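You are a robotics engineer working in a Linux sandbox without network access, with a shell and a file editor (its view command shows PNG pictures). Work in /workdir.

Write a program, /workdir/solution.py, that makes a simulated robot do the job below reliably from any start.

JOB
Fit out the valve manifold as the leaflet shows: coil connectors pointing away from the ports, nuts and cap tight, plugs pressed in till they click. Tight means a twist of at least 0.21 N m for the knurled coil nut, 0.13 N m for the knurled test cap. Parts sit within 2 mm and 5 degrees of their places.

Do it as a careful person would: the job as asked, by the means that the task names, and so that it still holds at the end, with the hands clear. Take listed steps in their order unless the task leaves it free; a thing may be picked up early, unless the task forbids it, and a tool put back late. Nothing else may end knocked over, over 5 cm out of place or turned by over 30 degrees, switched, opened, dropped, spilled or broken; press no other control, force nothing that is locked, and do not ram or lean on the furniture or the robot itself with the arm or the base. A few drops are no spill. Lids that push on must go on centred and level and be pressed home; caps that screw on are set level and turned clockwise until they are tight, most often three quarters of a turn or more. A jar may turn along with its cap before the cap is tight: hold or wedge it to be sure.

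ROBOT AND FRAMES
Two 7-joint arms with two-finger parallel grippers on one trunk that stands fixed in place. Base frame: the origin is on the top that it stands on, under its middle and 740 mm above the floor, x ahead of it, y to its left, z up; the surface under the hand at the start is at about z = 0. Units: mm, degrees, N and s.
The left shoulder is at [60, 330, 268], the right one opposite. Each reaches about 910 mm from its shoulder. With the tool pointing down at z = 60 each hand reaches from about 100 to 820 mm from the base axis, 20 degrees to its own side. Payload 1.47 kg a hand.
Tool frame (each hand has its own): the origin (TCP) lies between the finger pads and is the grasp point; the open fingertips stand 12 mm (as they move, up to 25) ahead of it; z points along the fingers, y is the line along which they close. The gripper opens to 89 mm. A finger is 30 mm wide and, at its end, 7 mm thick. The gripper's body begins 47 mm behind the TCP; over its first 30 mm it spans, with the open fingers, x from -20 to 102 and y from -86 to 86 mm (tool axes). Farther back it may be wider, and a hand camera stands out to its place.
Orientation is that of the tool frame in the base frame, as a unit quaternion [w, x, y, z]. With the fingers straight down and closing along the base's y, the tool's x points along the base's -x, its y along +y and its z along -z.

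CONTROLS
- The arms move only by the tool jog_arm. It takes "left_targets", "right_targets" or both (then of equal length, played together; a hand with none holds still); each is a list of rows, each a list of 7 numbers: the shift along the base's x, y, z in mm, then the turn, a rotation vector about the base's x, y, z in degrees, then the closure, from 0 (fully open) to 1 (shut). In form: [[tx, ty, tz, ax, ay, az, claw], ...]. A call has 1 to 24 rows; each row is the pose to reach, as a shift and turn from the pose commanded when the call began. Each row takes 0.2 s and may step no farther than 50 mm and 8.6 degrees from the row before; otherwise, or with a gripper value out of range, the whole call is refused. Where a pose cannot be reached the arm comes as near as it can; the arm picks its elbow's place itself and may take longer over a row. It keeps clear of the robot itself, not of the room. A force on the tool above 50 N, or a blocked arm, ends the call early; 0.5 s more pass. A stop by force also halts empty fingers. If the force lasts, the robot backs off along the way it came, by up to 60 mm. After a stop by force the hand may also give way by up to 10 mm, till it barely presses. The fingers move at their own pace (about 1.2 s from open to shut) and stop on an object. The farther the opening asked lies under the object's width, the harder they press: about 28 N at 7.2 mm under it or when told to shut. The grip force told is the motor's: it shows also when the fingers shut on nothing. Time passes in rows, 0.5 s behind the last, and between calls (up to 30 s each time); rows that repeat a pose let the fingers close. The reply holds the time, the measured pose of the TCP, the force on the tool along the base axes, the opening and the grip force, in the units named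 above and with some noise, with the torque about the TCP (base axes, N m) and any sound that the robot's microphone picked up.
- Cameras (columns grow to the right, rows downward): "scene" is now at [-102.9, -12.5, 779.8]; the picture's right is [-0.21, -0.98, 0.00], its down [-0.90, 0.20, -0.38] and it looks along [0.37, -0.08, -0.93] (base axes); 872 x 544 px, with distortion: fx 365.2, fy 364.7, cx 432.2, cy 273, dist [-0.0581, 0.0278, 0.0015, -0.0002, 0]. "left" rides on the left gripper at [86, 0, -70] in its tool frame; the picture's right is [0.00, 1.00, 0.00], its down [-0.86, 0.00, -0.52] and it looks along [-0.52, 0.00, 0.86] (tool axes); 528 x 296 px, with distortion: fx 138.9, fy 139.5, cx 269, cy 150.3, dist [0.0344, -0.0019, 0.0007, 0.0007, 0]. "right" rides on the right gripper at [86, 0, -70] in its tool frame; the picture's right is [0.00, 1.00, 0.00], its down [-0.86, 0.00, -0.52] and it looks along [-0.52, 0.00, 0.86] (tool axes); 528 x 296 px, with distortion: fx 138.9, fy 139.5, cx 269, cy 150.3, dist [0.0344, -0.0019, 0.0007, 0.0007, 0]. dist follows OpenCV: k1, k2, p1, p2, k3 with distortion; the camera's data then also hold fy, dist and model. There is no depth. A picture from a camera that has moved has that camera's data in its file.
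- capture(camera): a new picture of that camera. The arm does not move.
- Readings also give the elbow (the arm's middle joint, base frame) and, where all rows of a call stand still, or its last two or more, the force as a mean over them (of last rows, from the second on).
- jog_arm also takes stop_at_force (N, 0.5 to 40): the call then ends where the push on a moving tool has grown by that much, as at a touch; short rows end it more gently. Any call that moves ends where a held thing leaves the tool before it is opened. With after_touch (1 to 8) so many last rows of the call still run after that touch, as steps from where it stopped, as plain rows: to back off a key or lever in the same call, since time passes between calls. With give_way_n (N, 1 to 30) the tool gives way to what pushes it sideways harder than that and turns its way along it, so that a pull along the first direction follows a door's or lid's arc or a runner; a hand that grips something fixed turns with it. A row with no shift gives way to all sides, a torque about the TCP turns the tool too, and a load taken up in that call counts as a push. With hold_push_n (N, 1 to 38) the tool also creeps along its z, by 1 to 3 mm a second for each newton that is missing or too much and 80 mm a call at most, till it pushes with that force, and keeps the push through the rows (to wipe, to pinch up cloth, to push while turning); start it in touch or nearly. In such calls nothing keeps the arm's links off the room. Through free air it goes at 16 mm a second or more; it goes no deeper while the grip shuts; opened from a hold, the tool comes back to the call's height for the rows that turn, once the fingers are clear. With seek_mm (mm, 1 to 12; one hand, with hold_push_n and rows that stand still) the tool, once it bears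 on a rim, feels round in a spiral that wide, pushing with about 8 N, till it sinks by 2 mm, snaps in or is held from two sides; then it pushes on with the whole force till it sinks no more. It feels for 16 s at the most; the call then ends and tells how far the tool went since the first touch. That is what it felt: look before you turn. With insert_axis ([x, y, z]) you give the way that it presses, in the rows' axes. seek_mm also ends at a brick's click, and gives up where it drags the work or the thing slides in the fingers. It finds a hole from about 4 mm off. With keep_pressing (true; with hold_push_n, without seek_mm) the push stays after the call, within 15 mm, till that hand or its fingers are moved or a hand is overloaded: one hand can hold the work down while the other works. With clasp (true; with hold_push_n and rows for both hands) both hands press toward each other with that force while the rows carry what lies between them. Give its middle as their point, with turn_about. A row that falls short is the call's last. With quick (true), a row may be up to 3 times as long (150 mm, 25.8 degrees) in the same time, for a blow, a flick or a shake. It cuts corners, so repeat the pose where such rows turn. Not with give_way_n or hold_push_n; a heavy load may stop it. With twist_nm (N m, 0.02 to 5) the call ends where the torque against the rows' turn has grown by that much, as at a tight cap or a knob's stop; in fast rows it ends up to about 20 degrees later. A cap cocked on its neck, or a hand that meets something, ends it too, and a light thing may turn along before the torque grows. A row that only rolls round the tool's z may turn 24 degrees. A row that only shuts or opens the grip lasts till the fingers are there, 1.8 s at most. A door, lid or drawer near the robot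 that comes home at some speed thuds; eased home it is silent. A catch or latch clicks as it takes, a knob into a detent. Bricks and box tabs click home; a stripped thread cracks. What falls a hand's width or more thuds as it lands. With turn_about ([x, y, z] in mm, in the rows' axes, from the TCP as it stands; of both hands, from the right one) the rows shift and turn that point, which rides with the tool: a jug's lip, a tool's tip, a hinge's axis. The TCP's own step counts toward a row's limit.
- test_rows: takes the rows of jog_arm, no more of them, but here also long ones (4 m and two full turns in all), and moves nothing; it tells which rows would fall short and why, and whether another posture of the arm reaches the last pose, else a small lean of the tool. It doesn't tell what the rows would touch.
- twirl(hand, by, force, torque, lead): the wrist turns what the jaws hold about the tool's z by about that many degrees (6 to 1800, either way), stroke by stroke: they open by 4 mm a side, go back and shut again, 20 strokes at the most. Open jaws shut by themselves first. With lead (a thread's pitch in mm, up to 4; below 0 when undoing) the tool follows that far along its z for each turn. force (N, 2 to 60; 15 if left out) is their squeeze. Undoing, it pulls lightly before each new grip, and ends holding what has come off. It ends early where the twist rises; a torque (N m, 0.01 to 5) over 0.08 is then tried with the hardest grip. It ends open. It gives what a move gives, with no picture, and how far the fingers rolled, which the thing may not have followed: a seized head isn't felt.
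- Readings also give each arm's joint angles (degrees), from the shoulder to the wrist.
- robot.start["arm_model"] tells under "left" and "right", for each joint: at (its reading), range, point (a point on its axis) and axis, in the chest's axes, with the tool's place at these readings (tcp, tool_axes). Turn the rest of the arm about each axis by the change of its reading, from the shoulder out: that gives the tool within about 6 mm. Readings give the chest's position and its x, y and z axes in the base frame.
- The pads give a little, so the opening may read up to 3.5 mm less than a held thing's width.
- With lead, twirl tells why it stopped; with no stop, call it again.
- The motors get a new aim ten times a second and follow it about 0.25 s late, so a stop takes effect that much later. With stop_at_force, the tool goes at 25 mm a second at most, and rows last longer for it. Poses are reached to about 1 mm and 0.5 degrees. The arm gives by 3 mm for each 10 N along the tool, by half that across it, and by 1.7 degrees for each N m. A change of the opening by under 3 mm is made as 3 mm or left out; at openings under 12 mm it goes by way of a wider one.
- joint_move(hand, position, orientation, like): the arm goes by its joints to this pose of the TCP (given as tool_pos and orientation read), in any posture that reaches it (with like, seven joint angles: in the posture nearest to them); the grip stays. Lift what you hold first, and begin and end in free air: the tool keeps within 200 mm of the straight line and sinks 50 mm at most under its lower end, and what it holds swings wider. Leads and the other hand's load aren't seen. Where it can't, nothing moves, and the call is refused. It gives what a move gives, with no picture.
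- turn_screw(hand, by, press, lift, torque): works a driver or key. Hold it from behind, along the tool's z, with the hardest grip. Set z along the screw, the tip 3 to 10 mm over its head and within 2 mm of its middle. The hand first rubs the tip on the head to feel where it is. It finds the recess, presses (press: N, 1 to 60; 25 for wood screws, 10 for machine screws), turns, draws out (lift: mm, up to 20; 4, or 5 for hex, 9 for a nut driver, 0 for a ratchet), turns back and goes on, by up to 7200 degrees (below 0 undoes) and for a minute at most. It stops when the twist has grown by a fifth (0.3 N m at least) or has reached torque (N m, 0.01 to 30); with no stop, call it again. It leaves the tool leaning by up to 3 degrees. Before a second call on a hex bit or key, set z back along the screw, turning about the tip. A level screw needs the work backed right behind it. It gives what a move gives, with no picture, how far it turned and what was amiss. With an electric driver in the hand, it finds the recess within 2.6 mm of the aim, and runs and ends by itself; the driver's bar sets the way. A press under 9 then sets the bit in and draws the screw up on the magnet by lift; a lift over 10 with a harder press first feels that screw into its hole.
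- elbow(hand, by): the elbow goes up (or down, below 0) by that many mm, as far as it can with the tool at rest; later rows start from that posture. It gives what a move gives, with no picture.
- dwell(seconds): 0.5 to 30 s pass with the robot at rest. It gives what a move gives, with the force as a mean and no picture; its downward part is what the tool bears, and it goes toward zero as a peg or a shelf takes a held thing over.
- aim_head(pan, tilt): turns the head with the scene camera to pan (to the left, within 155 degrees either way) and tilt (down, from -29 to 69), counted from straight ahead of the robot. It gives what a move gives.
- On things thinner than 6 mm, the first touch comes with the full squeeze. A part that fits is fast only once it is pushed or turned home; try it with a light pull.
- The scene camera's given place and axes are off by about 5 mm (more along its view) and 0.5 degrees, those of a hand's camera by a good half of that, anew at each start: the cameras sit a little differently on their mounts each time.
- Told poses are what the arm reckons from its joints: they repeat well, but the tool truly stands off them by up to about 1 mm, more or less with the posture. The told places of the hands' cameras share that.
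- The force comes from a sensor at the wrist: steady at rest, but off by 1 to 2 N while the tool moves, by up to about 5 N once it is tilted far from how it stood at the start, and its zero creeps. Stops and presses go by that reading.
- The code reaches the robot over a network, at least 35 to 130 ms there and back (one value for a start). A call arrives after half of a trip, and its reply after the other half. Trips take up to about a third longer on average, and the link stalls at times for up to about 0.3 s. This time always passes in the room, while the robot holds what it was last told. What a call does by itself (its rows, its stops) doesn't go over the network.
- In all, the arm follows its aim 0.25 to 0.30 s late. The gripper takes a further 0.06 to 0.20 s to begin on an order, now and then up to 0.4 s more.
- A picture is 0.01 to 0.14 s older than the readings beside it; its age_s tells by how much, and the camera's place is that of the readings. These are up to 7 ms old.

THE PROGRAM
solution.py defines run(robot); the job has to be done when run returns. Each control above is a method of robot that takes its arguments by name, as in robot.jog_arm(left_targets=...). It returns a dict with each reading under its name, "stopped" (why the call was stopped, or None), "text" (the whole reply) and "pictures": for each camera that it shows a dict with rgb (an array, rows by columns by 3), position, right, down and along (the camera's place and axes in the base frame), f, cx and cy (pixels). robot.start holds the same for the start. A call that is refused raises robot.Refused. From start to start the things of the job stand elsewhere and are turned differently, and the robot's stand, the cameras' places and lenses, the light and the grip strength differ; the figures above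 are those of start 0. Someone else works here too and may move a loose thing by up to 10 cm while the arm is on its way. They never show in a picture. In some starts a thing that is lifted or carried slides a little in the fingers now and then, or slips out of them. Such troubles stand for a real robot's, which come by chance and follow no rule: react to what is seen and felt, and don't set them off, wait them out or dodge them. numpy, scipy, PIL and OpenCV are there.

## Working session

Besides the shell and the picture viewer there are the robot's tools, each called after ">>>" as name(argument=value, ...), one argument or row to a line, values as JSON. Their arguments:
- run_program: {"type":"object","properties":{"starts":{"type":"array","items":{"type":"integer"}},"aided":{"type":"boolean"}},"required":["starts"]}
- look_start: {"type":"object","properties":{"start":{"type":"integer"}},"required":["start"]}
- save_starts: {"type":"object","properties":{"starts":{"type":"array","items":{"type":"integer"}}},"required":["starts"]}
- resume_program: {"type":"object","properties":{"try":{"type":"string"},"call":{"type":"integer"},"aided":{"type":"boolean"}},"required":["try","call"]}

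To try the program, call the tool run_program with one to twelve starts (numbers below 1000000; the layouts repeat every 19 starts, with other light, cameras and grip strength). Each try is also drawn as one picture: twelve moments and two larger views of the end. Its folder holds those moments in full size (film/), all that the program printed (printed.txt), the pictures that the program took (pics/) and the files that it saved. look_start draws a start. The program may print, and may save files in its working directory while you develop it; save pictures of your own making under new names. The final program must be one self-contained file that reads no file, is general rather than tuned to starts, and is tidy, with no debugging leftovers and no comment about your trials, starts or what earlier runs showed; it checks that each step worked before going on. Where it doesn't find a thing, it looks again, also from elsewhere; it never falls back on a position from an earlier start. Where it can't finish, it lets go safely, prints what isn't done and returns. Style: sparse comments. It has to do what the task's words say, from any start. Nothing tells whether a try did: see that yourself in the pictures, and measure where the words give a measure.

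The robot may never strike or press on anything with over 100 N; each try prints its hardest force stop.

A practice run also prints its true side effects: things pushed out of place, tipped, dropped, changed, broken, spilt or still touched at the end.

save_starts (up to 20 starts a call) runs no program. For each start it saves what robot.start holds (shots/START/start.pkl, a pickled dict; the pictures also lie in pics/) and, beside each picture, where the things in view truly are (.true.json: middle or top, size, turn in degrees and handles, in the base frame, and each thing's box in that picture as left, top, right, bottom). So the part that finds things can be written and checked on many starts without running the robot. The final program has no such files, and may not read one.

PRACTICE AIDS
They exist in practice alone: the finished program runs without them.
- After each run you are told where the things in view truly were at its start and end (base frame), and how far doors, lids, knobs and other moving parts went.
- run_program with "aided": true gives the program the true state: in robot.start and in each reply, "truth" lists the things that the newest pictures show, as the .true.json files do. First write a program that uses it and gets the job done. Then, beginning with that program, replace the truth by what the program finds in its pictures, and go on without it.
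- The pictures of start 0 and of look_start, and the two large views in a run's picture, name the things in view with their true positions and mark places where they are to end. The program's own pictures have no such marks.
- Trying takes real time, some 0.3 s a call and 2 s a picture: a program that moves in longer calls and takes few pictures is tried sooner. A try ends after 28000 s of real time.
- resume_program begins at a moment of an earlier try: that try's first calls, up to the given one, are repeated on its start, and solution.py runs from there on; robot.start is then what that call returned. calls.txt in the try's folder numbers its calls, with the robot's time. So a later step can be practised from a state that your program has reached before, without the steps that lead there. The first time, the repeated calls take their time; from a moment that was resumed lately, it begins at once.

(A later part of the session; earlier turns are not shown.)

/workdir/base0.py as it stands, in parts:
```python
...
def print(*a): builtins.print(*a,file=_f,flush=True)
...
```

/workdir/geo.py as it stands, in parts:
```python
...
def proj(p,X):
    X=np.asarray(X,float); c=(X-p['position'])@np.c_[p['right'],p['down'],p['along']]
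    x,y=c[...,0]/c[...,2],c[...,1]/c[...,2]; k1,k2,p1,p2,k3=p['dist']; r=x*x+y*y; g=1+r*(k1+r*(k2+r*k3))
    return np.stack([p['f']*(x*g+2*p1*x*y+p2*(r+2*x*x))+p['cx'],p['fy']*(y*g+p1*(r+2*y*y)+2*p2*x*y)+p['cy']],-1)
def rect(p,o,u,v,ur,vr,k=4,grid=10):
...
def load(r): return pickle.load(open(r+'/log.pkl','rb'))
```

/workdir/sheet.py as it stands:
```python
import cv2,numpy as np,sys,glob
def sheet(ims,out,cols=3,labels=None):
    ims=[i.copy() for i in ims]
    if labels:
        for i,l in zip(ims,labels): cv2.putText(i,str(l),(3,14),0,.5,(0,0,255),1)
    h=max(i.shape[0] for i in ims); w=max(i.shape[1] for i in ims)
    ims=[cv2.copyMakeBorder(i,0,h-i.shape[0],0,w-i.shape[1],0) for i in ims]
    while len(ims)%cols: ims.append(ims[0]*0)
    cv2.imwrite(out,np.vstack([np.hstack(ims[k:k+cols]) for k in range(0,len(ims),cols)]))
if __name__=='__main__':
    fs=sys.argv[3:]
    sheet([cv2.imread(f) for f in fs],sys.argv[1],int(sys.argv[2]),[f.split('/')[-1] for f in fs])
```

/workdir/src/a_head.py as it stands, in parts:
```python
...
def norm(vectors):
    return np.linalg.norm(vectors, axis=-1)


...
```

View /workdir/v/a.png

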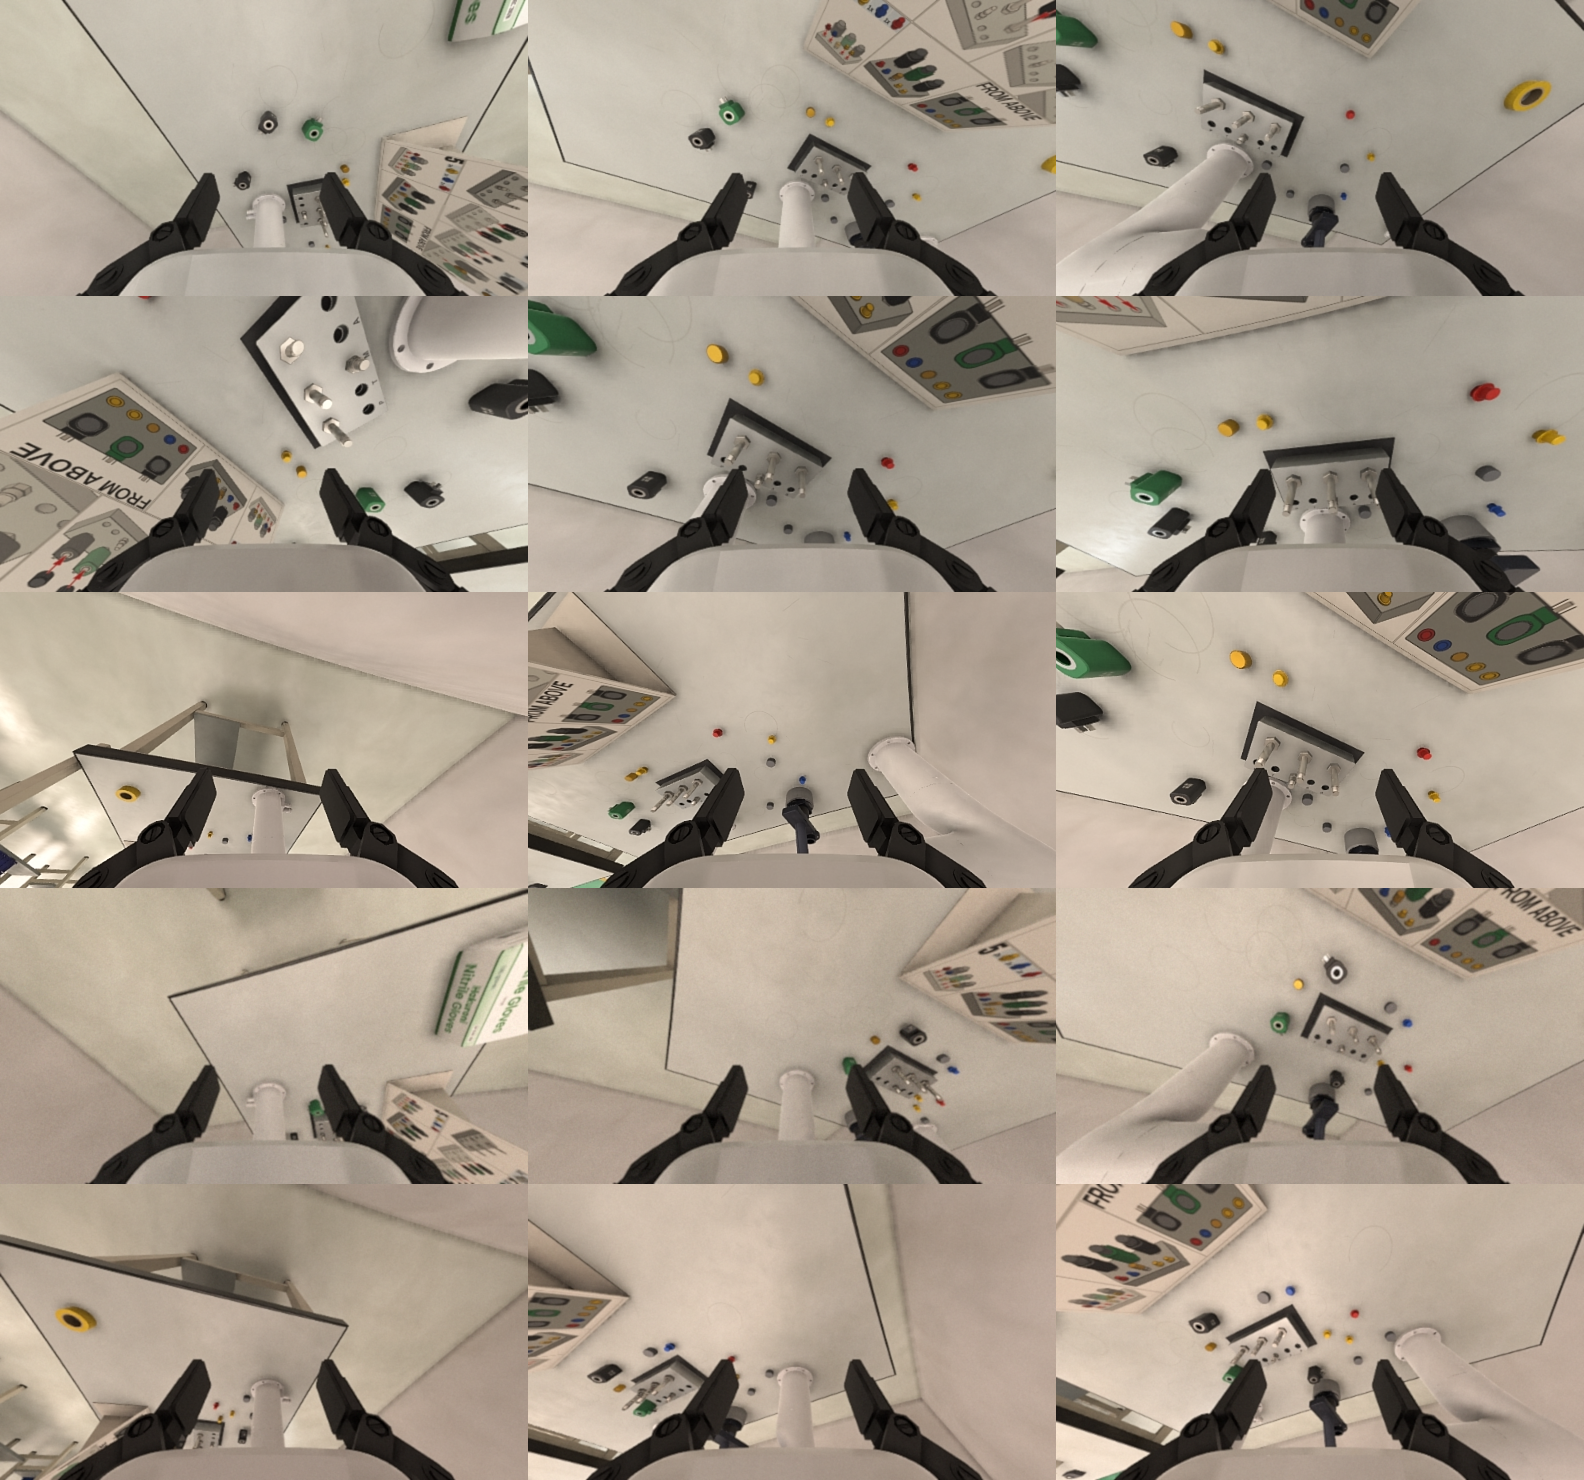

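View /workdir/v/b.png

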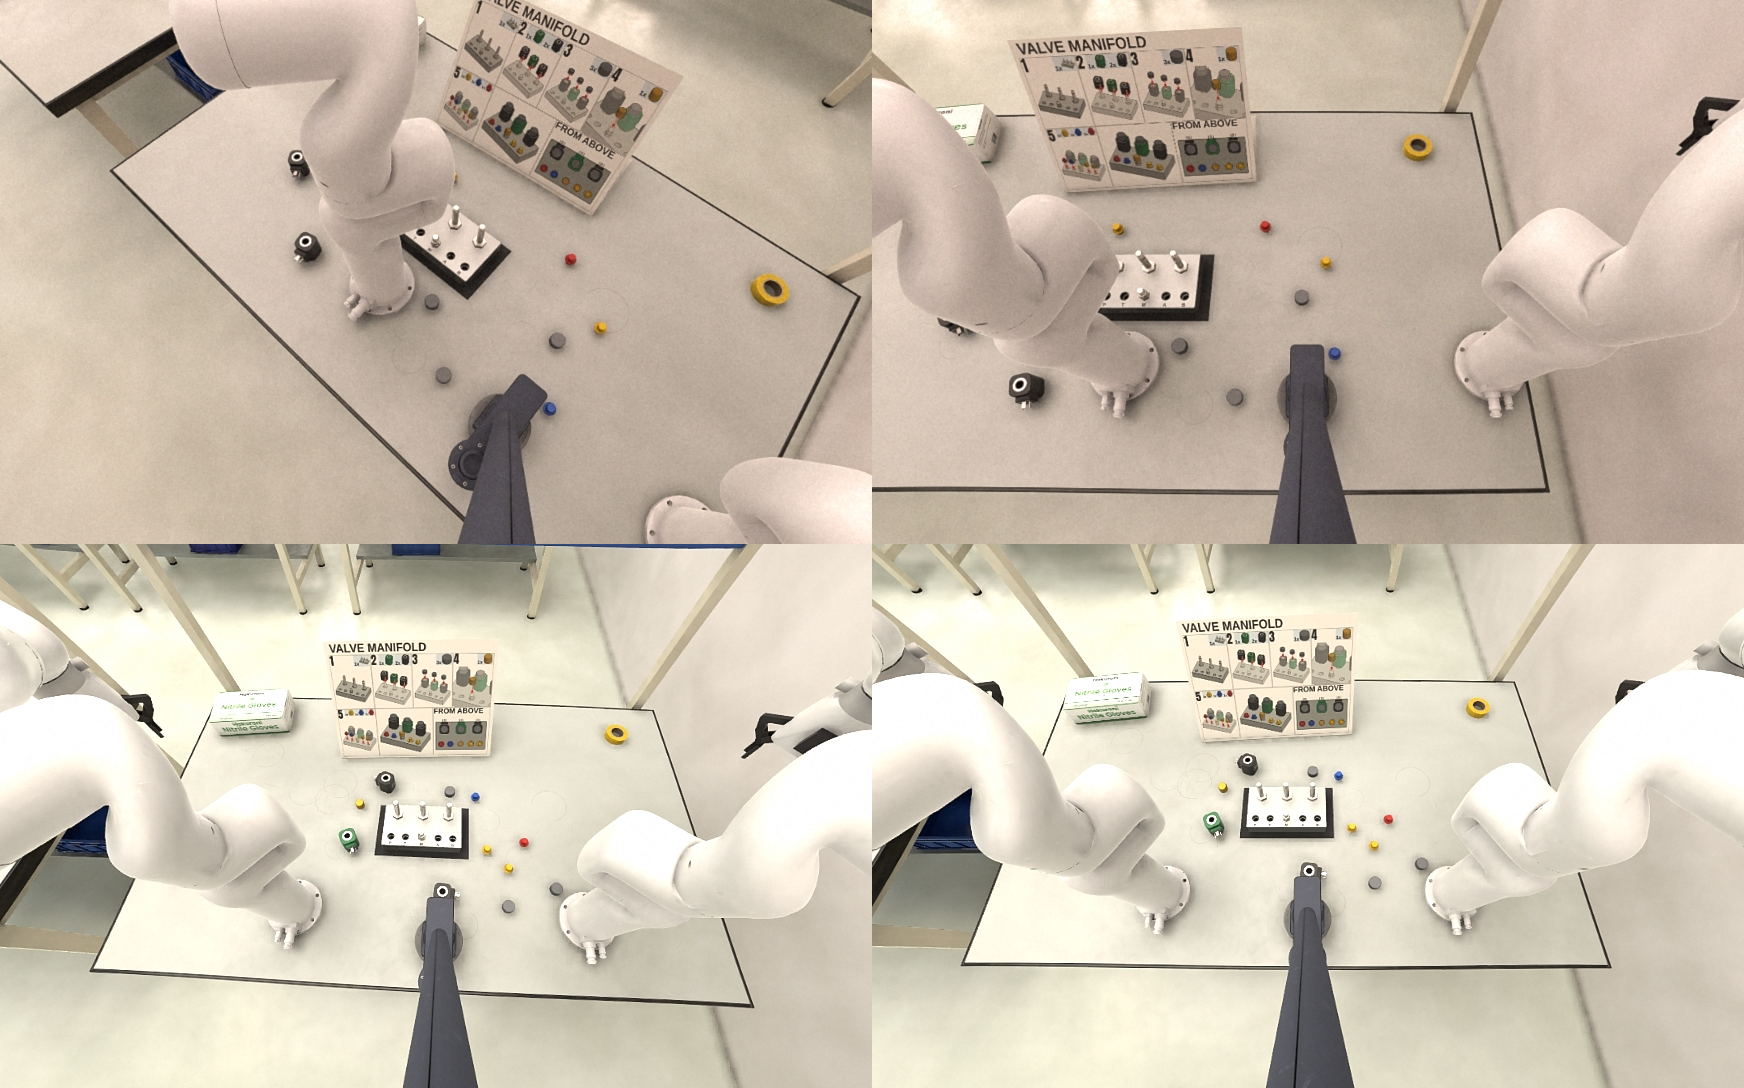

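```bash
cd /workdir; cat > t2.py <<'E'
from geo import *
from sheet import sheet
x=np.load('cal0.npy'); print(x[:11])
def corr(p,c):
    A=np.c_[p['right'],p['down'],p['along']]; A2=A@Rot.from_rotvec(c[3:6],degrees=True).as_matrix()
    return {**p,'position':p['position']+A@c[:3],'right':A2[:,0],'down':A2[:,1],'along':A2[:,2],'f':p['f']*(1+c[6]/100),'fy':p['fy']*(1+c[7]/100)}
out=[]
for r in ('004','005','006','007','012'):
    for i,l in enumerate(load(f'runs/{r}_start0')):
        if 'left' not in l['pictures']: continue
        p=corr(l['pictures']['left'],x)
        for c,yaw in (((99,155),155),((291,238),-46),((294,136),17)):
            if r in('007','012') and c!=(99,155): continue
            d=np.array([np.cos(np.radians(yaw+90)),np.sin(np.radians(yaw+90)),0]); o=np.array([*c,0])-9.5*d+[-1.1,.2,0]
            v=p['position']-o-[0,0,22]; uv=proj(p,o+[0,0,22])
            if np.linalg.norm(v)<230 and -v@p['along']>30 and 30<uv[0]<500 and 20<uv[1]<230:
                az=np.degrees(np.arctan2(np.cross(d,v)[2],d@v)); el=np.degrees(np.arcsin(v[2]/np.linalg.norm(v)))
                n=v/np.linalg.norm(v); u=np.cross([0,0,1],n); u/=np.linalg.norm(u); w=np.cross(u,n)
                im=rect(p,o+[0,0,22],u,w,(-45,45),(-45,45),3,0); im=(255*(im/255.)**.6).astype('u1')
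                out.append((np.linalg.norm(v),im,'%s/%d az%d el%d'%(r,i,az,el)))
out.sort(key=lambda t:t[0]); out=out[:20]
sheet([o[1] for o in out],'v/a.png',5,[o[2] for o in out])
E
python t2.py
```

```text
[ -0.89  -1.18   6.11  -0.25   0.43  -0.08   0.13   0.03 263.9  -49.78   0.04]
```

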